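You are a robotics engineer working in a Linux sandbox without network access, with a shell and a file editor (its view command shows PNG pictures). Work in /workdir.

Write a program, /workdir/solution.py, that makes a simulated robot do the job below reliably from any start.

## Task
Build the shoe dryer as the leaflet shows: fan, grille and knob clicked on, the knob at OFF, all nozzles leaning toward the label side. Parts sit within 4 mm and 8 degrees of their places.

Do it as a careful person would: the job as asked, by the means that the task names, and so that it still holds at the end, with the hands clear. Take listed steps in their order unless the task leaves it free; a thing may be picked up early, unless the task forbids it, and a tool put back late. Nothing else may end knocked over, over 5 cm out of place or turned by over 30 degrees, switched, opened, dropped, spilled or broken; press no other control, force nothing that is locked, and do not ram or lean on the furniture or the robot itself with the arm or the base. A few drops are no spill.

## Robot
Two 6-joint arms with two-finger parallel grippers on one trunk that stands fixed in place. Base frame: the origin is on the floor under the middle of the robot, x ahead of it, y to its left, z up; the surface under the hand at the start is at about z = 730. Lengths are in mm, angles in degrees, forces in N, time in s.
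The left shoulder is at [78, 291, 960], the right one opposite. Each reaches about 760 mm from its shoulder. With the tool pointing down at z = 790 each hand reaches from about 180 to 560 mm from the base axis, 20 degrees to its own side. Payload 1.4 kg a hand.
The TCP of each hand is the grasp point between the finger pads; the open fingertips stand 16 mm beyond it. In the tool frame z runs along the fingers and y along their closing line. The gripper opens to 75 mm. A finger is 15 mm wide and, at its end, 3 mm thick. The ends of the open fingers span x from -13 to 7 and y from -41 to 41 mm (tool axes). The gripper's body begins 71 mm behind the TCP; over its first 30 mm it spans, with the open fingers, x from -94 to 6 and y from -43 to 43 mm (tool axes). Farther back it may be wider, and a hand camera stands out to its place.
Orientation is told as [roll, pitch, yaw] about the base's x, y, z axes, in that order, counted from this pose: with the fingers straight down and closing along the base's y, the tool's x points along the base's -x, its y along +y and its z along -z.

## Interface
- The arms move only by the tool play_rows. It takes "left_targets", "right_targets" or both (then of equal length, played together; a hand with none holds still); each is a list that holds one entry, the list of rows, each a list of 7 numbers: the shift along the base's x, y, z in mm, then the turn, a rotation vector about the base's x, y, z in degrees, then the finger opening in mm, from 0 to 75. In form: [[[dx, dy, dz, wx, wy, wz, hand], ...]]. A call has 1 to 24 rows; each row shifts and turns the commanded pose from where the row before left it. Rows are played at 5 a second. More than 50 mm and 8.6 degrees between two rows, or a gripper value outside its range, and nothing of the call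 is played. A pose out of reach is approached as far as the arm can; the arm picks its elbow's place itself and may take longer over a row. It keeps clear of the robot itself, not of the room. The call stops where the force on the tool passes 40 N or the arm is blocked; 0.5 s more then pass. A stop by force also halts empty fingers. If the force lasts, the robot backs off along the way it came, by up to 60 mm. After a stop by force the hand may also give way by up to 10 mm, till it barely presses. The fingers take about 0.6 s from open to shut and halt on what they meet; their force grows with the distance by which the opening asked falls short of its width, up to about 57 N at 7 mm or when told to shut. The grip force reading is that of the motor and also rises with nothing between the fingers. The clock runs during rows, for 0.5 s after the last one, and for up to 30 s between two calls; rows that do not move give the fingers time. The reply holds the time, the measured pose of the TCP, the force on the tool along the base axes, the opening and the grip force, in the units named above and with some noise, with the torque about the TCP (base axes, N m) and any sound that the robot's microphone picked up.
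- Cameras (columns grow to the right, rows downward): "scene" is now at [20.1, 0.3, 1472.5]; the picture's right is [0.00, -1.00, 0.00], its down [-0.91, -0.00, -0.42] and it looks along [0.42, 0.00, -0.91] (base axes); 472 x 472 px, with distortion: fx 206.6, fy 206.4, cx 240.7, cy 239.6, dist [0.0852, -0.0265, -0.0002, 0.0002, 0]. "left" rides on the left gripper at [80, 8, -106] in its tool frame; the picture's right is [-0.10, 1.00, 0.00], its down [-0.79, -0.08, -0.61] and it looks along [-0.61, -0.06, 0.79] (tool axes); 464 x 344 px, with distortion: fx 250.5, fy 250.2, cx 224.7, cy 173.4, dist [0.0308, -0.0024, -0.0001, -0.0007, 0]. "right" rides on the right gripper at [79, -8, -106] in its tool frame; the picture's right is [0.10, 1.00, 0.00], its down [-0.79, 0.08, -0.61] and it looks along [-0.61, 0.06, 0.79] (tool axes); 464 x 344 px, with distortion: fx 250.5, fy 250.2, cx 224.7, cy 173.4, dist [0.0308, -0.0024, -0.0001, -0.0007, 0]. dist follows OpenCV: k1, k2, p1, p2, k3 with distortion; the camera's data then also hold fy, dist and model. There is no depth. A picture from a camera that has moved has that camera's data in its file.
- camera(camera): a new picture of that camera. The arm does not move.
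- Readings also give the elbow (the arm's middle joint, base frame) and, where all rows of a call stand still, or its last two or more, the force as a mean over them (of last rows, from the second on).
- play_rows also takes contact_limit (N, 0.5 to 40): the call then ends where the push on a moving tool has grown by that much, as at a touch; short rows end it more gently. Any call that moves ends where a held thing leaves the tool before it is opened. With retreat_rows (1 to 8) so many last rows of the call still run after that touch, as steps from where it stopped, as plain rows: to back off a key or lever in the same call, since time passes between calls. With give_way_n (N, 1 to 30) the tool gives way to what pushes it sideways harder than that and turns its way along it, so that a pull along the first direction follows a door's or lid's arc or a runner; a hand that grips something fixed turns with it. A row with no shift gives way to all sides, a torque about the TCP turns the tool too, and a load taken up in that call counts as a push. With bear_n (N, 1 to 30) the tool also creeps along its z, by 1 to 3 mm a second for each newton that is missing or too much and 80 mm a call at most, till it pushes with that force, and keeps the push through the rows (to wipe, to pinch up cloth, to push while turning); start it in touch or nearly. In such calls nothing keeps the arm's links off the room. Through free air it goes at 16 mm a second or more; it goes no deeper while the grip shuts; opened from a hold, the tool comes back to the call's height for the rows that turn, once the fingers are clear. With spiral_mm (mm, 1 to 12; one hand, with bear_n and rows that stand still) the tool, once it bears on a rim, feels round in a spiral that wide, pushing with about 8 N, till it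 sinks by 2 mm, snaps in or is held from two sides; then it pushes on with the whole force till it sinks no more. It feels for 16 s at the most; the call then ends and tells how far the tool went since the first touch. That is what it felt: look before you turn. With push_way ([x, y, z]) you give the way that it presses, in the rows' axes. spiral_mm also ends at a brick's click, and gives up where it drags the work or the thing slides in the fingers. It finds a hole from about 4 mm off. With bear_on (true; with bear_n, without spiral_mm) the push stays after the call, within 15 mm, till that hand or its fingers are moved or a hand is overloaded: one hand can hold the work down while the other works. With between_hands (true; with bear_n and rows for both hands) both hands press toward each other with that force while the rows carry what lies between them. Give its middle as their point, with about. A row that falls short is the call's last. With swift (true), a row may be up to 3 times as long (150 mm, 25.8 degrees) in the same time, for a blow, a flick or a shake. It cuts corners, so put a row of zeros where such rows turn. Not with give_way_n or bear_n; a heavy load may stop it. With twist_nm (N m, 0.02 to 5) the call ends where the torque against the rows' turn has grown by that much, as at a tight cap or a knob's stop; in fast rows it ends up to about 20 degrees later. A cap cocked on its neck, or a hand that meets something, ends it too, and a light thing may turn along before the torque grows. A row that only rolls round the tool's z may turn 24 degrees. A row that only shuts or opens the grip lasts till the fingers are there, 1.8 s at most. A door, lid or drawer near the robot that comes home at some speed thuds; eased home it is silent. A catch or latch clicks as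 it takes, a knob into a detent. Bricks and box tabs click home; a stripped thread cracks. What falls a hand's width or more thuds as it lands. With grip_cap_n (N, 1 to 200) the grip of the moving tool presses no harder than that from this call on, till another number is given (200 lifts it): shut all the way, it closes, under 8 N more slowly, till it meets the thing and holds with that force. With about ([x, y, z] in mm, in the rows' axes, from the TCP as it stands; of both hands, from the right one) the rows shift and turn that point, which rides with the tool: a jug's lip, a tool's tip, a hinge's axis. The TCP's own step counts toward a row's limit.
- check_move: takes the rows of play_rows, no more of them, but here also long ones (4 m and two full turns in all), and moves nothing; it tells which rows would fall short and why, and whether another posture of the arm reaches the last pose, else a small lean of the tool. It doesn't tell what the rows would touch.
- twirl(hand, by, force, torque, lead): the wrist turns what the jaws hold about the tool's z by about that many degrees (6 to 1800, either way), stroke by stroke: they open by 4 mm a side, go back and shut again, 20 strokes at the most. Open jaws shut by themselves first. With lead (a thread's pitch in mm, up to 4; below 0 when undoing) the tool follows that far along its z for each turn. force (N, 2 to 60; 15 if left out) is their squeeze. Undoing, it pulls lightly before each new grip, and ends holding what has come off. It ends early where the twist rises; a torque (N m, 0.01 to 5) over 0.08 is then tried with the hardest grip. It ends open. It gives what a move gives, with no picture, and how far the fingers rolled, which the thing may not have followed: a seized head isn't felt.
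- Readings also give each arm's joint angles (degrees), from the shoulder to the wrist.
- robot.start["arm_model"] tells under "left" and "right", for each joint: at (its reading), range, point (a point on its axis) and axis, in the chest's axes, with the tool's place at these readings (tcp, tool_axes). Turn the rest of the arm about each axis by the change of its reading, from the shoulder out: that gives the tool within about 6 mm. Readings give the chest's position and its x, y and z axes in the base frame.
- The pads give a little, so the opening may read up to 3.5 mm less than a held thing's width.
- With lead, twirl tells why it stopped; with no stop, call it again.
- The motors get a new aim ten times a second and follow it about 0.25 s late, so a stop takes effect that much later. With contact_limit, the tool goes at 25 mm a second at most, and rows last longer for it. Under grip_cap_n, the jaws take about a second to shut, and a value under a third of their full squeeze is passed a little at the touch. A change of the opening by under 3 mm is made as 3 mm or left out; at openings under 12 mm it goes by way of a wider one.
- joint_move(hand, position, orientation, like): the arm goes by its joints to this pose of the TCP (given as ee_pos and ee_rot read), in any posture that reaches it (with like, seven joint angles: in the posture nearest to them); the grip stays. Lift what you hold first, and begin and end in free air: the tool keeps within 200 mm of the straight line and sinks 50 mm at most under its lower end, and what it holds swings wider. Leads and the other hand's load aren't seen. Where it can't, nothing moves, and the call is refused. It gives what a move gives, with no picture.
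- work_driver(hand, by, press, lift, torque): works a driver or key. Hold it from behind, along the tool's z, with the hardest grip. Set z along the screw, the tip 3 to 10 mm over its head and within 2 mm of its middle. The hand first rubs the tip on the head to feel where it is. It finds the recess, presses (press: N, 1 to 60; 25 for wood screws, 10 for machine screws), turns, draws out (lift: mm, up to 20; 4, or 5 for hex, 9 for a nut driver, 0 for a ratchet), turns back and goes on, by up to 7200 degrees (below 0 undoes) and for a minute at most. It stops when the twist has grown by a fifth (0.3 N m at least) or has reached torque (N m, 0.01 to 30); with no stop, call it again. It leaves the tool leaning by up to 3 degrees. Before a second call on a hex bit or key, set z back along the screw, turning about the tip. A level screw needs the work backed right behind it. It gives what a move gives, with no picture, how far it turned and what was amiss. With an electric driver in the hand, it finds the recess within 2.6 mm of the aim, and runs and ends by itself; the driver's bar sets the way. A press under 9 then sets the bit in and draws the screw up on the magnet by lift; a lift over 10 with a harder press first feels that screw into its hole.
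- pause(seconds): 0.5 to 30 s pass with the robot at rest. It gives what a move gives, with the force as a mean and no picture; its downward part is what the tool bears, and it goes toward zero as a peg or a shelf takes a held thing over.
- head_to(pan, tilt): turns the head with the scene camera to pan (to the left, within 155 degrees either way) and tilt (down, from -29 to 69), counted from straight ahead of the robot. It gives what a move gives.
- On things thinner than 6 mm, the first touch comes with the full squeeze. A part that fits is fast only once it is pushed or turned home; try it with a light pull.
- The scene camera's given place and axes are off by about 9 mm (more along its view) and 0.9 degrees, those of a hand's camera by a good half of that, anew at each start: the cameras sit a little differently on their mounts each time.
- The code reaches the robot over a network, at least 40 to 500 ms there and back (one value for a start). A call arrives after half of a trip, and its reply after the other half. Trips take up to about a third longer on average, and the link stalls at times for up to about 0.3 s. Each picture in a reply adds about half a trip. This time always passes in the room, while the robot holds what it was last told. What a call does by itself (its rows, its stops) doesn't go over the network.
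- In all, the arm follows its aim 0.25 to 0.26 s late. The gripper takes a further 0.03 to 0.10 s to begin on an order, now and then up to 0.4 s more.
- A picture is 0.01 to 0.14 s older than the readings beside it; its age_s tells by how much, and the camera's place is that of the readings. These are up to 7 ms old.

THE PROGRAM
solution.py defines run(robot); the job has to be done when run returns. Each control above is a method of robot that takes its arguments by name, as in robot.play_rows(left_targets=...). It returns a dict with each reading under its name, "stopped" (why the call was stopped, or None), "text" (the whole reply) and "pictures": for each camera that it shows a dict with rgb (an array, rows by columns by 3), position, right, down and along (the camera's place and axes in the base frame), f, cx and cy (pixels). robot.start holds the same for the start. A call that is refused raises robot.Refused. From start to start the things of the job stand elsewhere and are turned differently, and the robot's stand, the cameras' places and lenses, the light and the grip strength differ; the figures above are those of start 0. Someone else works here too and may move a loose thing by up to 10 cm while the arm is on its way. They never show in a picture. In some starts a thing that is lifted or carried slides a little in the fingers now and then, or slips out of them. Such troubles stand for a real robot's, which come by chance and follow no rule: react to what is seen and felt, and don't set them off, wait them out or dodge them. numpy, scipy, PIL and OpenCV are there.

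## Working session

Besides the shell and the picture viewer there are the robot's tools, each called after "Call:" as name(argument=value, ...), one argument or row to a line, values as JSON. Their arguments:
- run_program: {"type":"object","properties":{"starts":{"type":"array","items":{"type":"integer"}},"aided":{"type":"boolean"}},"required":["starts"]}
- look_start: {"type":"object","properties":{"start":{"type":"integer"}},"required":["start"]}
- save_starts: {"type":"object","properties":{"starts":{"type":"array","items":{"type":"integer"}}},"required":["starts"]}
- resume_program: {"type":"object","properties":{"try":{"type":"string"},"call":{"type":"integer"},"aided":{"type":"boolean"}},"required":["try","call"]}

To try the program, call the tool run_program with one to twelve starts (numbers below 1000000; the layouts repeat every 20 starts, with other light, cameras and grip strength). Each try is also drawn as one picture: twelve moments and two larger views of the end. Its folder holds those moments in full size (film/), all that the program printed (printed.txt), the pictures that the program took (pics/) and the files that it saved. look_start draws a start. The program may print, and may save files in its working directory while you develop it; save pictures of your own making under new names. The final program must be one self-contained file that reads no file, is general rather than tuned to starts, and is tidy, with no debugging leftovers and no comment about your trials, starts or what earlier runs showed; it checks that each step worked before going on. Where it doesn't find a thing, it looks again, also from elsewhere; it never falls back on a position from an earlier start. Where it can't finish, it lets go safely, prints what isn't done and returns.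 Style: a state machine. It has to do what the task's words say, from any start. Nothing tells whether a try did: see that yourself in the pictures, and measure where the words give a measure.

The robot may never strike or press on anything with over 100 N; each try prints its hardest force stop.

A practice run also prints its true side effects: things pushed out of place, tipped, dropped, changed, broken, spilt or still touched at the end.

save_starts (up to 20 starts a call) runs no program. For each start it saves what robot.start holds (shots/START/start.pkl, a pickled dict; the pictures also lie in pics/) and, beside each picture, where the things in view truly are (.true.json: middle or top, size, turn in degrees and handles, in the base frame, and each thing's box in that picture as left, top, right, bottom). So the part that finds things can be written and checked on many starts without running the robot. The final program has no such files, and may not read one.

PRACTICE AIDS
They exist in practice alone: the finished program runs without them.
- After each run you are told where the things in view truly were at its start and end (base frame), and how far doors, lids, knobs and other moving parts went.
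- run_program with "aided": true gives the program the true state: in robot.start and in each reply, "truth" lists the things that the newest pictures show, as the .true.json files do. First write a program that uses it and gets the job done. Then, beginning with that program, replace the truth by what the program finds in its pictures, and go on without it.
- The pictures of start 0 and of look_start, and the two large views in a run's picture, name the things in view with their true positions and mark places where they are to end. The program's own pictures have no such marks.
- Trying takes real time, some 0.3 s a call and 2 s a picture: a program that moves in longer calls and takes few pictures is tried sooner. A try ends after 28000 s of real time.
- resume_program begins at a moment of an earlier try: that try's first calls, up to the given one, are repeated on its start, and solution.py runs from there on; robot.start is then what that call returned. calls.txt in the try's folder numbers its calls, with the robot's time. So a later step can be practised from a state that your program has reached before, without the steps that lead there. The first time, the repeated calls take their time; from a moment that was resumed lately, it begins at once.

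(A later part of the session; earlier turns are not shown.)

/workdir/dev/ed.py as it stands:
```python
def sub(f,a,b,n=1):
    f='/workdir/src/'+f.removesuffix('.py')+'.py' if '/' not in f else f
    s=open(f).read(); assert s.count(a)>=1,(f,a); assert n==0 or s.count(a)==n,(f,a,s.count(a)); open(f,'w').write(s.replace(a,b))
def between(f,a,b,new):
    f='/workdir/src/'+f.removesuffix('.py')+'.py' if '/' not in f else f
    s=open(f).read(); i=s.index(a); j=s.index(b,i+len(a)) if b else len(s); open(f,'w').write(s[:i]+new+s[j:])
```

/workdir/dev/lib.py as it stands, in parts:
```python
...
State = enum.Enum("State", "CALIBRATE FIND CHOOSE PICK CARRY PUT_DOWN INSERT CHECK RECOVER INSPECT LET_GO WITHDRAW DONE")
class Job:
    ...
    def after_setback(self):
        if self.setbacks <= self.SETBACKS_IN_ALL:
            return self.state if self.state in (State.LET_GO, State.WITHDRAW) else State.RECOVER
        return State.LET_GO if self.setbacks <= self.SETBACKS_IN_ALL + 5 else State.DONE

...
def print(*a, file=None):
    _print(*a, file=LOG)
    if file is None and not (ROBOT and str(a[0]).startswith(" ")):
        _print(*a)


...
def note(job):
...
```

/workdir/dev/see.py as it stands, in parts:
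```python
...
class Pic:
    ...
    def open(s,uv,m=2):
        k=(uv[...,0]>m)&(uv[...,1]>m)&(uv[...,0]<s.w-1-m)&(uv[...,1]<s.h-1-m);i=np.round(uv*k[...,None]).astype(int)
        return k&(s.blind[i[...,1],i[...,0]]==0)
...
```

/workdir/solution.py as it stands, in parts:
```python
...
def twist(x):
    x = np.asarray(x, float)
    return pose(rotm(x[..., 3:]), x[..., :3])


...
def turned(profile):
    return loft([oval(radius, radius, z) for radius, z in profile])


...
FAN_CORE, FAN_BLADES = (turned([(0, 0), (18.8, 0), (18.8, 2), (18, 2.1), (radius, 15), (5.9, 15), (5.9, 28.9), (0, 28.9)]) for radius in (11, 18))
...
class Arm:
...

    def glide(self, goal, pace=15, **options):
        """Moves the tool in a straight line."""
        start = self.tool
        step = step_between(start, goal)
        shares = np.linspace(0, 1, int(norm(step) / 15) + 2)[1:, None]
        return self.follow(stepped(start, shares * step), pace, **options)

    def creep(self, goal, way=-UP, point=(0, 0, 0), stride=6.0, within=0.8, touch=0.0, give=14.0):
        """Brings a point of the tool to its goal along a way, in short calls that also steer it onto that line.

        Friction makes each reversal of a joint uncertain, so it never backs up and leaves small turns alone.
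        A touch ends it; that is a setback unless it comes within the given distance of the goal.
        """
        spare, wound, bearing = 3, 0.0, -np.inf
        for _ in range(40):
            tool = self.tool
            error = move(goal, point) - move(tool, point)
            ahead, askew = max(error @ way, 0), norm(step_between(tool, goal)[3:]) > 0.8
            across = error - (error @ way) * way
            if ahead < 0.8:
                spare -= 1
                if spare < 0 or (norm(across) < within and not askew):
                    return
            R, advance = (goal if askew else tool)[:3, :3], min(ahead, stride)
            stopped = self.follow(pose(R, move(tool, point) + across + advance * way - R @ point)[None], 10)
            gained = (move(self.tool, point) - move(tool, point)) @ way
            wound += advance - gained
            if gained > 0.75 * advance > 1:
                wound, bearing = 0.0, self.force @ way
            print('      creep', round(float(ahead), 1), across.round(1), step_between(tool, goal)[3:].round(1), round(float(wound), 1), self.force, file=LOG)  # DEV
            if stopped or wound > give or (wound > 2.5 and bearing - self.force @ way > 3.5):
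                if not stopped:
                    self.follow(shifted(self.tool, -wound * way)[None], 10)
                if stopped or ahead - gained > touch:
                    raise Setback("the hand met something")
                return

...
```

```bash
cd /workdir; sed -n 198,234p runs/050_start46/log.txt | cut -c1-170; echo; sed -n 17,44p runs/050_start62/log.txt | cut -c1-250; sed -n 64,72p runs/050_start62/log.txt | cut -c1-200; grep -n "386\.\|385\." runs/050_start62/calls.txt
```

```text
307 INSERT 477.5
    hold [(63, 93), (65, 96)] [-0.1  0.   0.2  0.2 -0.2 -0. ] -0.2
    base [(True, 'base', 259, 0.91, 1.45, 1.97)]
    seen 259 0.91 [-0.  -0.  -0.1 -0.   0.   0. ]
    shot 016 hover
      creep 18.2 [ 1.5 -2.2  0. ] [ 4.3  4.9 -0. ] 0.0 [-9.6  6.2 -2.9]
      creep 6.4 [-7.5  3.6  0. ] [ 1.1  1.8 -0.5] 0.0 [-9.1  4.8 -1.4]
      creep 0.4 [-1.2  2.3  0. ] [0.3 0.2 0.1] -0.8 [ 7.4 -2.9  0.5]
      creep 0.0 [ 4.5 -1.5  0. ] [-0.4 -0.9 -0.1] 1.3 [-4.   2.  -1.3]
      creep 1.3 [ 3.5 -1.9  0. ] [-0.3 -0.6 -0. ] -0.4 [-8.9  5.2 -2.1]
      creep 0.0 [-13.3   6.3   0. ] [ 1.1  2.3 -0.1] 0.4 [-8.6  3.6 -1.4]
      order 17.5 [0 0 0] [-4.1  2.1 19.5] [ 7.5 -4.4  0.6] 
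      order 13.5 [0 0 0] [ 3.2 -1.4 13.4] [-5.1  2.2 -1.1] 
      order 11.9 [0 0 0] [-1.9  1.8 10.4] [ 4.2 -2.  -0.1] 
      order 11.9 [0 0 0] [ 0.1 -0.1 12.8] [-4.8  2.8 -0.7] 
    seen 190 0.99 [ 0.9 -1.5  0.7  0.   0.1 -0.1]
    shot 017 hover
    servo [-0.9  1.4 12.1]
      order 10.9 [0 0 0] [ 0.3  0.2 11. ] [-3.1  1.3 -0.9] 
    seen 193 0.99 [ 0.8 -1.9  0.9  0.   0.1 -0.1]
    shot 018 hover
    servo [ 0.4  0.6 10.7]
      order 10.7 [0 0 0] [ 0.4  0.6 10.8] [-3.3  2.1 -0.7] 
      order 10.7 [0 0 0] [ 0.9  0.2 10.6] [-3.9  0.7 -0.6] 
      order 10.7 [0 0 0] [-1.3  0.4  8.7] [ 1.9 -1.5 -0.5] 
      order 13.7 [0 0 0] [ 5.3 -2.1 12.1] [ 1.2 -1.9  1.7] 
      order 13.3 [0 0 0] [-4.5  1.8 11.2] [ 5.1 -2.1 -0.7] 
    seen 188 1.0 [ 0.4 -2.1  1.  -0.   0.  -0.2]
    shot 019 hover
    servo [-4.   2.  11.1]
      order 13.3 [0 0 0] [ 1.2 -0.5 13.2] [-4.4  2.4 -0.7] 
      order 11.8 [0 0 0] [-2.9  1.7  9.5] [ 1.8 -1.1  0.1] 
  stopped left 505.8 stopped in row 3 (left hand): the arm was blocked; the commanded pose 
      order 14.8 [0 0 0] [ 9.7 -5.  12.9] [ 4.6 -1.8  1.9] 
INSERT: the part met something
332 RECOVER 505.8
    hold [(54, 94), (55, 95), (55, 95)] [-0.2 -0.1 -0.1 -0.3  2.3  0. ] -0.06

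127 FIND 216.7
  targets [[220, 110, 742], [230, -575, 742], [604, -152, 750], [467, 289, 750], [468, 469, 750], [608, 468, 750], [462, -331, 750], [292, -330, 750]]
    fan [0.62, 0.2, 0.06, 0.38] [217. 105. 752.]
190 CHOOSE 332.8
   fan [(15.6, [('left', [225.0, 105.0, 739.0], 1), ('left', [326.0, 200.0, 740.0], 30), ('right', [326.0, 200.0, 740.0], 25), ('right', [481.0, 41.0, 770.0], 25)])]
191 PICK 332.8
    refit hidden fan
      creep 3.9 [-1.6 -0.6 -0. ] [-0.1 -0.1 -0.2] 0.0 [ 0.5 -0.6  0.6]
      creep 32.8 [-0.2  1.1 -0. ] [-0.2 -0.1 -0.2] 0.0 [-0.2  0.3  0.7]
      creep 24.1 [0.8 0.2 0. ] [-0.2 -0.2 -0.2] 0.0 [ 0.6  0.8 -0.4]
      creep 16.3 [ 0.   0.4 -0. ] [-0.2 -0.1 -0.3] 0.0 [0.5 0.1 1.1]
      creep 8.5 [-0.1  0.6 -0. ] [-0.2 -0.2 -0.3] 0.0 [0.5 0.2 1.1]
      creep 1.1 [0.2 0.1 0. ] [-0.2 -0.1 -0.3] 0.2 [ 0.3 -0.8  1.4]
    refit hidden fan
    before [-0.4 -0.3 -1.2 -0.2 -0.1 -0.3]
    width 10.2 11.8 [ 0.5 -0.4 -0.9 -0.3 -0.2 -0.2]
      creep 25.0 [0. 0. 0.] [0. 0. 0.] 4.8 [ 0.8 -0.1 -1.2]
      creep 22.8 [ 1.3 -2.4  0. ] [-0.4 -0.4 -0.1] 0.0 [-0.8  0.8 -0.3]
      creep 15.5 [-0.3 -0.2  0. ] [-0.3 -0.3  0. ] 0.0 [ 0.5  0.7 -0.5]
      creep 8.6 [-0.1 -0.1  0. ] [-0.4 -0.3  0. ] 0.0 [-0.4  0.8 -1.3]
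    hold [(0, 0)] [0. 0. 0. 0. 0. 0.] 0.0
208 CARRY 361.9
   carry [(8.4, [('left', [481.0, 41.0, 770.0], 30), ('left', [305.0, 120.0, 740.0], 30), ('right', [305.0, 120.0, 740.0], 25), ('right', [481.0, 41.0, 770.0], 25)])]
208 PUT_DOWN 361.9
    hold [(28, 41), (30, 42)] [ 0.4 -0.   0.4  0.1  1.8  0. ] 0.14
      creep 16.0 [-0.8  0.2  0. ] [-1.7  0.3  0. ] 0.0 [ 0.1 -0.7 -0.6]
      creep 8.7 [-1.1  1.   0. ] [-0.5  0.2  0.2] 2.0 [-1.   1.8  1.3]
      creep 4.7 [-0.6  0.8  0. ] [-0.2  0.4  0.3] 0.0 [ 0.7 -0.8  0.4]
      creep 3.9 [-0.3 -0.4 -0.3] [-0.5  0.   0.1] 0.0 [-0.2  1.  -0.2]
    refit fan True 70 0.73 [-1.3 -3.2  0.3 -0.5  0.8 -0.4] 0.15
    shot 000 fan
235 CHOOSE 393.4
   fan [(1.2, [('right', [305.0, 117.0, 741.0], 24), ('right', [481.0, 41.0, 770.0], 25)])]
238 PICK 399.9
    refit fan True 47 0.68 [-0.4 -0.4 -0.3  0.3 -0.5  0. ] -0.22
    shot 001 fan
      creep 2.9 [-4.2  3.2  0.5] [ 0.6 -0.7  0.3] 1.0 [ 0.  -0.4  0.4]
226:226 385.4 s play_rows
227:227 386.3 s play_rows
1006:1006 1385.2 s play_rows
1007:1007 1386.3 s play_rows
```

```bash
cd /workdir; grep -n -B6 -A3 "stopped" runs/050_start46/log.txt | cut -c1-170 | tail -24; echo "050_start46/state484.pkl" > dev/resume.txt; cat > dev/x_knob.py <<'E'
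while job.state is not State.DONE and not job.steps[2][0].part and job.setbacks < 14:
    note(job)
    try:
        job.state = getattr(job, job.state.name.lower())()
    except Setback as setback:
        print(f"{job.state.name}: {setback}")
        job.setbacks += 1
        job.state = job.after_setback()
E
echo "050_start46/state484.pkl x_knob.py" > dev/resume.txt
```

```text
224-      order 13.3 [0 0 0] [-4.5  1.8 11.2] [ 5.1 -2.1 -0.7] 
225-    seen 188 1.0 [ 0.4 -2.1  1.  -0.   0.  -0.2]
226-    shot 019 hover
227-    servo [-4.   2.  11.1]
228-      order 13.3 [0 0 0] [ 1.2 -0.5 13.2] [-4.4  2.4 -0.7] 
229-      order 11.8 [0 0 0] [-2.9  1.7  9.5] [ 1.8 -1.1  0.1] 
230:  stopped left 505.8 stopped in row 3 (left hand): the arm was blocked; the commanded pose 
231-      order 14.8 [0 0 0] [ 9.7 -5.  12.9] [ 4.6 -1.8  1.9] 
232-INSERT: the part met something
233-332 RECOVER 505.8
--
2393-      creep 15.8 [0.9 0.9 0.4] [ 0.5 -0.3  0.1] 0.0 [-1.5 -1.1  1.2]
2394-      creep 7.2 [-0.3  0.4  0. ] [ 0.5 -0.3  0.2] 0.0 [-1.9 -1.   0.3]
2395-      creep 0.7 [ 0.3 -1.1 -0.2] [ 0.4 -0.2  0. ] -0.7 [-1.  -0.8  0.3]
2396-    refit knob True 55 0.82 [ 0.8 -0.3 -0.2  0.2 -0.1  0. ] -0.21
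2397-    shot 172 knob
2398-    before [ 0.4 -1.  -0.4  0.5 -0.4 -0.1]
2399:  stopped right 2839.5 stopped in row 1 (right hand): the force on the tool passed its limit 
2400-    width 25.8 26.6 [-1.  -2.6 -2.3  0.1 -0.2 -0.1]
2401-      creep 25.0 [0. 0. 0.] [0. 0. 0.] 6.6 [ 0.4 -0.4  0.7]
2402-      creep 24.6 [2.4 2.6 0. ] [ 0.7 -0.5  0. ] 0.0 [-1.5 -1.4 -1.8]
```

Call:
resume_program(
  try="050_start46",
  call=484,
)

```text
start 46: the program ran to its end; ended at 922 s after 151 calls; force stops 0; side effects: none; picture: runs/051_start46/film.png
truly, at the start (base frame, mm): white dryer base middle [500.0, 74.0, 775.0], turned -92.0 degrees; blue air filter middle [475.0, 296.0, 747.0], turned 138.0 degrees; short air tube middle [551.0, 454.0, 777.0], turned 0.0 degrees; small orange nozzle middle [380.0, 344.0, 771.0], turned 3.0 degrees; short air tube middle [612.0, -292.0, 767.0], turned -31.0 degrees; small orange nozzle middle [477.0, -125.0, 771.0], turned 111.0 degrees; long air tube middle [520.0, 388.0, 805.0], turned 1.0 degrees; large orange nozzle middle [383.0, 472.0, 780.0], turned -25.0 degrees; long air tube middle [533.0, -336.0, 805.0], turned 20.0 degrees; large orange nozzle middle [371.0, -303.0, 780.0], turned 129.0 degrees; black fan rotor middle [457.0, 463.0, 754.0], turned -126.0 degrees; grey fan grille middle [343.0, 27.0, 749.0], turned -92.0 degrees; black timer knob middle [264.0, -34.0, 743.0], turned -108.0 degrees; brown work board middle [445.0, 75.0, 744.0], turned -92.0 degrees
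truly, at the end (base frame, mm): white dryer base middle [499.0, 73.0, 775.0], turned -92.0 degrees; blue air filter middle [463.0, 106.0, 807.0], turned 112.0 degrees; short air tube middle [551.0, 454.0, 777.0], turned 0.0 degrees; short air tube middle [612.0, -292.0, 767.0], turned -31.0 degrees; small orange nozzle middle [477.0, -125.0, 771.0], turned 111.0 degrees; large orange nozzle middle [343.0, 407.0, 754.0], turned -27.0 degrees; long air tube middle [533.0, -336.0, 805.0], turned 20.0 degrees; large orange nozzle middle [371.0, -303.0, 780.0], turned 129.0 degrees; grey fan grille middle [462.0, 107.0, 810.0], turned 23.0 degrees; black timer knob middle [456.0, 31.0, 809.0], turned -92.0 degrees; brown work board middle [445.0, 75.0, 744.0], turned -92.0 degrees; dryer leaflet middle [810.0, 70.0, 863.0], turned -90.0 degrees
PICK: the knob lies the other way round
```

```bash
cd /workdir; : > dev/resume.txt
cat build.py; python3 build.py final; cp solution.py /tmp/final_a.py; wc solution.py; grep -n "DEV\|LOG\|show(\|CHAINS\|self.chain\|items\b\|\.note\b\|notes\|open(" solution.py; python3 - <<'E'
import ast,re,collections,builtins
src=open('/workdir/solution.py').read();t=ast.parse(src)
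words=collections.Counter(re.findall(r'[A-Za-z_]\w*',src))
for n in ast.walk(t):
    if isinstance(n,(ast.FunctionDef,ast.ClassDef)) and words[n.name]<2 and not n.name.startswith('__'): print('unused def',n.name)
    if isinstance(n,(ast.Import,ast.ImportFrom)):
        for a in n.names:
            if words[(a.asname or a.name).split('.')[0]]<2: print('unused import',a.name)
for n in t.body:
    if isinstance(n,ast.Assign):
        for x in ast.walk(n):
            if isinstance(x,ast.Name) and isinstance(x.ctx,ast.Store) and words[x.id]<2: print('unused global',x.id)
stored={x.attr for x in ast.walk(t) if isinstance(x,ast.Attribute) and isinstance(x.ctx,ast.Store)}
loaded={x.attr for x in ast.walk(t) if isinstance(x,ast.Attribute) and isinstance(x.ctx,ast.Load)}
print('attrs never read',stored-loaded)
G={x.id for n in t.body if isinstance(n,ast.Assign) for x in ast.walk(n) if isinstance(x,ast.Name) and isinstance(x.ctx,ast.Store)}|{n.name for n in t.body if isinstance(n,(ast.FunctionDef,ast.ClassDef))}|{(a.asname or a.name).split('.')[0] for n in t.body if isinstance(n,(ast.Import,ast.ImportFrom)) for a in n.names}|set(dir(builtins))
def funcs(body):
    for n in body:
        if isinstance(n,ast.FunctionDef): yield n
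        if isinstance(n,ast.ClassDef): yield from funcs(n.body)
for f in funcs(t.body):
    st={x.id for x in ast.walk(f) if isinstance(x,ast.Name) and isinstance(x.ctx,ast.Store)}|{a.arg for x in ast.walk(f) if isinstance(x,ast.arguments) for a in x.args+x.kwonlyargs+[y for y in (x.vararg,x.kwarg) if y]}|{x.name for x in ast.walk(f) if isinstance(x,(ast.FunctionDef,ast.ExceptHandler)) and x is not f and x.name}
    ld={x.id for x in ast.walk(f) if isinstance(x,ast.Name) and isinstance(x.ctx,ast.Load)}
    if st-ld-{'_','self'}: print('unused local',f.name,st-ld-{'_','self'})
    if ld-st-G: print('UNDEFINED',f.name,ld-st-G)
print(max(map(len,src.split('\n'))),sum(len(l)>140 for l in src.split('\n')))
E
sed -n 1,32p solution.py
```

```text
import glob,sys,re
def source(dev=True,upto='z'):
    out=[]
    for f in sorted(glob.glob('/workdir/src/*.py')):
        if f.split('/')[-1][0]>upto: continue
        s=open(f).read()
        if not dev:
            s=re.sub(r'(?ms)^[ ]*# DEV\{.*?# DEV\}\n','',s)
            s=''.join(l for l in s.splitlines(True) if not l.rstrip().endswith('# DEV'))
        out.append(s.rstrip('\n')+'\n')
    return '\n\n'.join(out)
if __name__=='__main__':
    open('/workdir/dev/lib.py','w').write(source(True))
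    if 'final' in sys.argv: open('/workdir/solution.py','w').write(source(False))
    elif 'dev' in sys.argv: open('/workdir/solution.py','w').write(source(True))
  2824  17653 145686 solution.py
1256:        for name, fixture in FIXTURES.items():
1667:        picture.postures = {side: arm.joints for side, arm in self.arms.items() if side != camera}
1678:        for side, q in picture.postures.items():
2436:        home, items = base @ seat.T @ twin, []
2623:        for side, arm in self.arms.items():
2792:        for side, arm in self.arms.items():
unused def glide
unused def calibrate
unused def find
unused def choose
unused def carry
unused def check
unused def recover
unused def inspect
unused def let_go
unused def withdraw
attrs never read set()
unused local _seen_goal {'items'}
146 2
"""Builds the shoe dryer in the order of its leaflet.

Both arms are first calibrated against their own fingers, the dryer base and the work board. Parts
are found by fitting their shapes to the pictures, regripped on the table where no single grip can
bring them home, lined up by sight and pressed in by feel. Lengths are in mm, angles in degrees.
"""
import collections
import contextlib
import copy
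import enum
import functools
import itertools

import cv2
import numpy as np
from scipy import ndimage
from scipy.interpolate import CubicSpline
from scipy.optimize import least_squares
from scipy.spatial import ConvexHull, Delaunay
from scipy.spatial.transform import Rotation

# ---------------------------------------------------------------- rigid geometry

UP = np.array([0.0, 0.0, 1.0])
LEVEL = np.array([1.0, 1.0, 0.0])


def rotm(vector):
    return Rotation.from_rotvec(np.radians(vector)).as_matrix()


def rotvec(matrix):
```

```bash
cd /workdir/dev; cat > /tmp/e1.py <<'E'
from ed import *
between('h_arm','    def glide(self','    def creep(','')
sub('k_hands','''        home, items = base @ seat.T @ twin, []
''','''        home = base @ seat.T @ twin
        items = []  # DEV
''')
E
PYTHONPATH=. python3 /tmp/e1.py; cd ..; python3 build.py final; awk 'length>140{print FILENAME": "FNR": "$0}' solution.py; grep -n "print(" solution.py; grep -n "#" solution.py | grep -v "# ------" | cut -c1-170
```

```text
solution.py: 1149: FAN_CORE, FAN_BLADES = (turned([(0, 0), (18.8, 0), (18.8, 2), (18, 2.1), (radius, 15), (5.9, 15), (5.9, 28.9), (0, 28.9)]) for radius in (11, 18))
solution.py: 1761:                 starts = slid[self.rng.integers(5, size=tries)] @ twist(self.rng.multivariate_normal(np.zeros(6), wide / 2, tries, method="eigh"))
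2575:                print(f"{self.state.name}: {setback}")
2580:                print(f"Not done: a {seat.kind.name} is not fitted.")
2582:                print(f"Not done: the {seat.kind.name} has clicked on, but looks askew.")
119:# Joints: heading, shoulder, elbow, wrist pitch, wrist swing, tool roll.
321:# Sections of a finger: z, front x, back x, inner y at the front, outer y, inner y at the back.
384:# The robot keeps these corners of the fully opened gripper off its trunk, whatever the opening.
387:# The base's frame lies in the middle of its underside; its label side is -y.
409:# The board's frame lies in the middle of its underside, on the table.
960:# A part's frame lies in the middle of its underside, with z up as when it is fitted.
2278:# Where to aim in successive tries, in mm along the camera's view and across it.
2280:# For the grille: the heading of its low side from the camera's view, and how far it is set off that way.
2283:# How far a part may have moved in the fingers, along and about the tool's axes.
```

```bash
cd /workdir/dev; cat > /tmp/e1.py <<'E'
from ed import *
sub('f_parts','''FAN_CORE, FAN_BLADES = (turned([(0, 0), (18.8, 0), (18.8, 2), (18, 2.1), (radius, 15), (5.9, 15), (5.9, 28.9), (0, 28.9)]) for radius in (11, 18))''','''FAN_CORE, FAN_BLADES = (turned([(0, 0), (18.8, 0), (18.8, 2), (18, 2.1), (radius, 15), (5.9, 15), (5.9, 28.9), (0, 28.9)])
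                        for radius in (11, 18))''')
sub('i_eyes','''                starts = slid[self.rng.integers(5, size=tries)] @ twist(self.rng.multivariate_normal(np.zeros(6), wide / 2, tries, method="eigh"))
''','''                starts = slid[self.rng.integers(5, size=tries)]
                starts = starts @ twist(self.rng.multivariate_normal(np.zeros(6), wide / 2, tries, method="eigh"))
''')
E
PYTHONPATH=. python3 /tmp/e1.py; cd ..; python3 build.py final; cp solution.py /tmp/final_a.py; cp -r src /tmp/src_final_a; python3 -c "import solution"; md5sum solution.py
```

```text
92d64db285f916566bf3e00349ae9c15  solution.py
```

Call:
run_program(
  starts=[66,44,49,51,53,59],
)

```text
start 66: the program ran to its end; ended at 1920 s after 1263 calls; force stops 0; side effects: none; picture: runs/052_start66/film.png
truly, at the start (base frame, mm): white dryer base middle [500.0, 74.0, 775.0], turned -92.0 degrees; blue air filter middle [475.0, 296.0, 747.0], turned 138.0 degrees; short air tube middle [551.0, 454.0, 777.0], turned 0.0 degrees; small orange nozzle middle [380.0, 344.0, 771.0], turned 3.0 degrees; short air tube middle [612.0, -292.0, 767.0], turned -31.0 degrees; small orange nozzle middle [477.0, -125.0, 771.0], turned 111.0 degrees; long air tube middle [520.0, 388.0, 805.0], turned 1.0 degrees; large orange nozzle middle [383.0, 472.0, 780.0], turned -25.0 degrees; long air tube middle [533.0, -336.0, 805.0], turned 20.0 degrees; large orange nozzle middle [371.0, -303.0, 780.0], turned 129.0 degrees; black fan rotor middle [457.0, 463.0, 754.0], turned -126.0 degrees; grey fan grille middle [343.0, 27.0, 749.0], turned -92.0 degrees; black timer knob middle [264.0, -34.0, 743.0], turned -108.0 degrees; brown work board middle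 [445.0, 75.0, 744.0], turned -92.0 degrees
truly, at the end (base frame, mm): white dryer base middle [500.0, 74.0, 775.0], turned -92.0 degrees; blue air filter middle [462.0, 106.0, 807.0], turned 112.0 degrees; short air tube middle [464.0, 183.0, 821.0], turned -92.0 degrees; small orange nozzle middle [455.0, 183.0, 876.0], turned -92.0 degrees; short air tube middle [455.0, -32.0, 821.0], turned 88.0 degrees; small orange nozzle middle [445.0, -31.0, 876.0], turned -92.0 degrees; long air tube middle [546.0, 128.0, 849.0], turned -92.0 degrees; large orange nozzle middle [529.0, 129.0, 940.0], turned -92.0 degrees; long air tube middle [542.0, 17.0, 849.0], turned 88.0 degrees; large orange nozzle middle [525.0, 19.0, 940.0], turned -93.0 degrees; grey fan grille middle [463.0, 107.0, 810.0], turned -41.0 degrees; black timer knob middle [456.0, 31.0, 809.0], turned -92.0 degrees
CHECK: the small nozzle does not sit right

start 44: the program ran to its end; ended at 1366 s after 1080 calls; force stops 0; side effects: none; picture: runs/052_start44/film.png
truly, at the start (base frame, mm): white dryer base middle [492.0, -34.0, 775.0], turned -89.0 degrees; blue air filter middle [337.0, -1.0, 747.0], turned -89.0 degrees; short air tube middle [556.0, 345.0, 777.0], turned -137.0 degrees; small orange nozzle middle [355.0, 119.0, 771.0], turned -169.0 degrees; short air tube middle [574.0, -243.0, 777.0], turned 126.0 degrees; small orange nozzle middle [454.0, -254.0, 771.0], turned -165.0 degrees; long air tube middle [555.0, 222.0, 805.0], turned 140.0 degrees; large orange nozzle middle [453.0, 267.0, 780.0], turned 18.0 degrees; long air tube middle [296.0, -339.0, 805.0], turned 90.0 degrees; large orange nozzle middle [425.0, -418.0, 780.0], turned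 151.0 degrees; black fan rotor middle [280.0, 64.0, 754.0], turned -75.0 degrees; grey fan grille middle [271.0, -90.0, 748.0], turned 40.0 degrees; black timer knob middle [306.0, -221.0, 748.0], turned -72.0 degrees; brown work board middle [437.0, -34.0, 744.0], turned -89.0 degrees
truly, at the end (base frame, mm): white dryer base middle [492.0, -34.0, 775.0], turned -89.0 degrees; blue air filter middle [455.0, -2.0, 807.0], turned -125.0 degrees; short air tube middle [451.0, 75.0, 821.0], turned 89.0 degrees; small orange nozzle middle [441.0, 75.0, 876.0], turned -90.0 degrees; short air tube middle [453.0, -143.0, 821.0], turned 91.0 degrees; small orange nozzle middle [443.0, -143.0, 876.0], turned -89.0 degrees; long air tube middle [537.0, 21.0, 849.0], turned 91.0 degrees; large orange nozzle middle [520.0, 21.0, 940.0], turned -90.0 degrees; long air tube middle [538.0, -88.0, 849.0], turned 92.0 degrees; large orange nozzle middle [521.0, -88.0, 940.0], turned -90.0 degrees; grey fan grille middle [454.0, -2.0, 810.0], turned -31.0 degrees; black timer knob middle [451.0, -78.0, 809.0], turned -89.0 degrees
PICK: the fan is not where it was

start 49: the program ran to its end; ended at 1381 s after 1041 calls; force stops 0; side effects: none; picture: runs/052_start49/film.png
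truly, at the start (base frame, mm): white dryer base middle [535.0, 20.0, 775.0], turned -90.0 degrees; blue air filter middle [393.0, -132.0, 747.0], turned -28.0 degrees; short air tube middle [550.0, 335.0, 777.0], turned 111.0 degrees; small orange nozzle middle [532.0, 252.0, 771.0], turned 141.0 degrees; small orange nozzle middle [481.0, -173.0, 771.0], turned -76.0 degrees; long air tube middle [661.0, 352.0, 795.0], turned -129.0 degrees; large orange nozzle middle [425.0, 326.0, 784.0], turned -180.0 degrees; long air tube middle [371.0, -378.0, 805.0], turned 98.0 degrees; large orange nozzle middle [510.0, -261.0, 780.0], turned -19.0 degrees; black fan rotor middle [346.0, 383.0, 754.0], turned 44.0 degrees; grey fan grille middle [380.0, -32.0, 749.0], turned -90.0 degrees; black timer knob middle [323.0, -140.0, 748.0], turned 35.0 degrees; brown work board middle [480.0, 20.0, 744.0], turned -90.0 degrees
truly, at the end (base frame, mm): white dryer base middle [535.0, 20.0, 775.0], turned -90.0 degrees; blue air filter middle [498.0, 52.0, 807.0], turned -11.0 degrees; short air tube middle [495.0, 129.0, 821.0], turned 90.0 degrees; small orange nozzle middle [484.0, 129.0, 876.0], turned -90.0 degrees; short air tube middle [495.0, -88.0, 821.0], turned 89.0 degrees; small orange nozzle middle [484.0, -88.0, 876.0], turned -90.0 degrees; long air tube middle [581.0, 76.0, 849.0], turned -90.0 degrees; large orange nozzle middle [563.0, 76.0, 940.0], turned -91.0 degrees; long air tube middle [579.0, -34.0, 849.0], turned 89.0 degrees; large orange nozzle middle [562.0, -35.0, 940.0], turned -90.0 degrees; grey fan grille middle [497.0, 52.0, 810.0], turned -73.0 degrees; black timer knob middle [493.0, -24.0, 809.0], turned -91.0 degrees

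start 51: the program ran to its end; ended at 2160 s after 1237 calls; force stops 0; side effects: none; picture: runs/052_start51/film.png
truly, at the start (base frame, mm): white dryer base middle [485.0, -80.0, 775.0], turned -90.0 degrees; blue air filter middle [290.0, -41.0, 747.0], turned 175.0 degrees; short air tube middle [511.0, 158.0, 777.0], turned 15.0 degrees; small orange nozzle middle [444.0, 215.0, 771.0], turned -12.0 degrees; short air tube middle [606.0, -441.0, 767.0], turned 87.0 degrees; small orange nozzle middle [465.0, -299.0, 751.0], turned 66.0 degrees; long air tube middle [588.0, 167.0, 805.0], turned -92.0 degrees; large orange nozzle middle [409.0, 340.0, 770.0], turned 29.0 degrees; long air tube middle [487.0, -489.0, 805.0], turned -13.0 degrees; large orange nozzle middle [482.0, -375.0, 754.0], turned 98.0 degrees; black fan rotor middle [273.0, 87.0, 754.0], turned -137.0 degrees; grey fan grille middle [330.0, -132.0, 749.0], turned -90.0 degrees; black timer knob middle [330.0, -207.0, 748.0], turned -140.0 degrees; brown work board middle [430.0, -80.0, 744.0], turned -90.0 degrees
truly, at the end (base frame, mm): white dryer base middle [485.0, -80.0, 775.0], turned -90.0 degrees; blue air filter middle [448.0, -48.0, 807.0], turned 105.0 degrees; short air tube middle [444.0, 28.0, 821.0], turned -90.0 degrees; small orange nozzle middle [434.0, 29.0, 876.0], turned -91.0 degrees; short air tube middle [445.0, -187.0, 821.0], turned 92.0 degrees; small orange nozzle middle [435.0, -187.0, 876.0], turned -90.0 degrees; long air tube middle [529.0, -24.0, 849.0], turned -91.0 degrees; large orange nozzle middle [512.0, -25.0, 940.0], turned -90.0 degrees; long air tube middle [530.0, -135.0, 849.0], turned 90.0 degrees; large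 orange nozzle middle [513.0, -135.0, 940.0], turned -90.0 degrees; grey fan grille middle [447.0, -48.0, 810.0], turned -81.0 degrees; black timer knob middle [443.0, -124.0, 809.0], turned -91.0 degrees
PUT_DOWN: the part has shifted too far in the fingers
PICK: the large nozzle is not where it was

start 53: the program ran to its end; ended at 1748 s after 1196 calls; force stops 0; side effects: none; picture: runs/052_start53/film.png
truly, at the start (base frame, mm): white dryer base middle [535.0, 20.0, 775.0], turned -90.0 degrees; blue air filter middle [322.0, 147.0, 747.0], turned -35.0 degrees; short air tube middle [698.0, 307.0, 746.0], turned 163.0 degrees; small orange nozzle middle [435.0, 250.0, 775.0], turned -90.0 degrees; short air tube middle [633.0, -219.0, 777.0], turned 106.0 degrees; small orange nozzle middle [512.0, -233.0, 771.0], turned 146.0 degrees; long air tube middle [542.0, 399.0, 805.0], turned 77.0 degrees; large orange nozzle middle [484.0, 456.0, 749.0], turned 168.0 degrees; long air tube middle [582.0, -369.0, 805.0], turned -17.0 degrees; large orange nozzle middle [494.0, -384.0, 780.0], turned 139.0 degrees; black fan rotor middle [524.0, 264.0, 754.0], turned 116.0 degrees; grey fan grille middle [322.0, -14.0, 749.0], turned 17.0 degrees; black timer knob middle [380.0, -160.0, 748.0], turned -28.0 degrees; brown work board middle [480.0, 20.0, 744.0], turned -90.0 degrees
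truly, at the end (base frame, mm): white dryer base middle [535.0, 20.0, 775.0], turned -90.0 degrees; blue air filter middle [498.0, 52.0, 807.0], turned -41.0 degrees; short air tube middle [496.0, 127.0, 821.0], turned -90.0 degrees; small orange nozzle middle [485.0, 128.0, 876.0], turned -90.0 degrees; short air tube middle [496.0, -88.0, 821.0], turned 92.0 degrees; small orange nozzle middle [485.0, -88.0, 876.0], turned -90.0 degrees; long air tube middle [579.0, 75.0, 849.0], turned 90.0 degrees; large orange nozzle middle [562.0, 75.0, 940.0], turned -90.0 degrees; long air tube middle [580.0, -36.0, 849.0], turned -90.0 degrees; large orange nozzle middle [563.0, -36.0, 940.0], turned -90.0 degrees; grey fan grille middle [497.0, 52.0, 810.0], turned 37.0 degrees; black timer knob middle [493.0, -24.0, 809.0], turned -91.0 degrees
PICK: the fan is not where it was
CHECK: the small nozzle does not sit right

start 59: the program ran to its end; ended at 1930 s after 1288 calls; force stops 0; side effects: none; picture: runs/052_start59/film.png
truly, at the start (base frame, mm): white dryer base middle [535.0, -130.0, 775.0], turned -90.0 degrees; blue air filter middle [316.0, -94.0, 746.0], turned -164.0 degrees; short air tube middle [609.0, 126.0, 777.0], turned 29.0 degrees; small orange nozzle middle [484.0, 157.0, 771.0], turned 166.0 degrees; small orange nozzle middle [494.0, -331.0, 771.0], turned 65.0 degrees; long air tube middle [733.0, 222.0, 751.0], turned -162.0 degrees; large orange nozzle middle [497.0, 393.0, 752.0], turned -34.0 degrees; long air tube middle [333.0, -420.0, 805.0], turned 123.0 degrees; large orange nozzle middle [539.0, -419.0, 780.0], turned 99.0 degrees; black fan rotor middle [396.0, 43.0, 754.0], turned 42.0 degrees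; grey fan grille middle [314.0, -181.0, 748.0], turned 174.0 degrees; black timer knob middle [341.0, -264.0, 748.0], turned -145.0 degrees; brown work board middle [480.0, -130.0, 744.0], turned -90.0 degrees
truly, at the end (base frame, mm): white dryer base middle [535.0, -130.0, 775.0], turned -90.0 degrees; blue air filter middle [498.0, -98.0, 807.0], turned 87.0 degrees; short air tube middle [495.0, -22.0, 821.0], turned 90.0 degrees; small orange nozzle middle [484.0, -21.0, 876.0], turned -90.0 degrees; short air tube middle [496.0, -238.0, 821.0], turned 96.0 degrees; small orange nozzle middle [486.0, -238.0, 876.0], turned -90.0 degrees; long air tube middle [581.0, -76.0, 849.0], turned 90.0 degrees; large orange nozzle middle [564.0, -184.0, 940.0], turned -91.0 degrees; long air tube middle [581.0, -185.0, 849.0], turned 91.0 degrees; large orange nozzle middle [564.0, -75.0, 940.0], turned -90.0 degrees; grey fan grille middle [497.0, -98.0, 810.0], turned -107.0 degrees; black timer knob middle [493.0, -174.0, 809.0], turned -90.0 degrees
PICK: the large nozzle is not where it was
PUT_DOWN: the large nozzle is not where it was
```

```bash
cd /workdir
ls runs/052_start59 runs/052_start59/film; python3 -c "
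import cv2;im=cv2.imread('runs/052_start59/film.png');print(im.shape)"
```

```text
runs/052_start59:
calls.txt
film
film.png
pics
printed.txt
solution.py

runs/052_start59/film:
00_0s.png
01_92s.png
02_197s.png
03_461s.png
04_636s.png
05_885s.png
06_1143s.png
07_1397s.png
08_1445s.png
09_1629s.png
10_1803s.png
11_1930s.png
(1000, 1280, 3)
```

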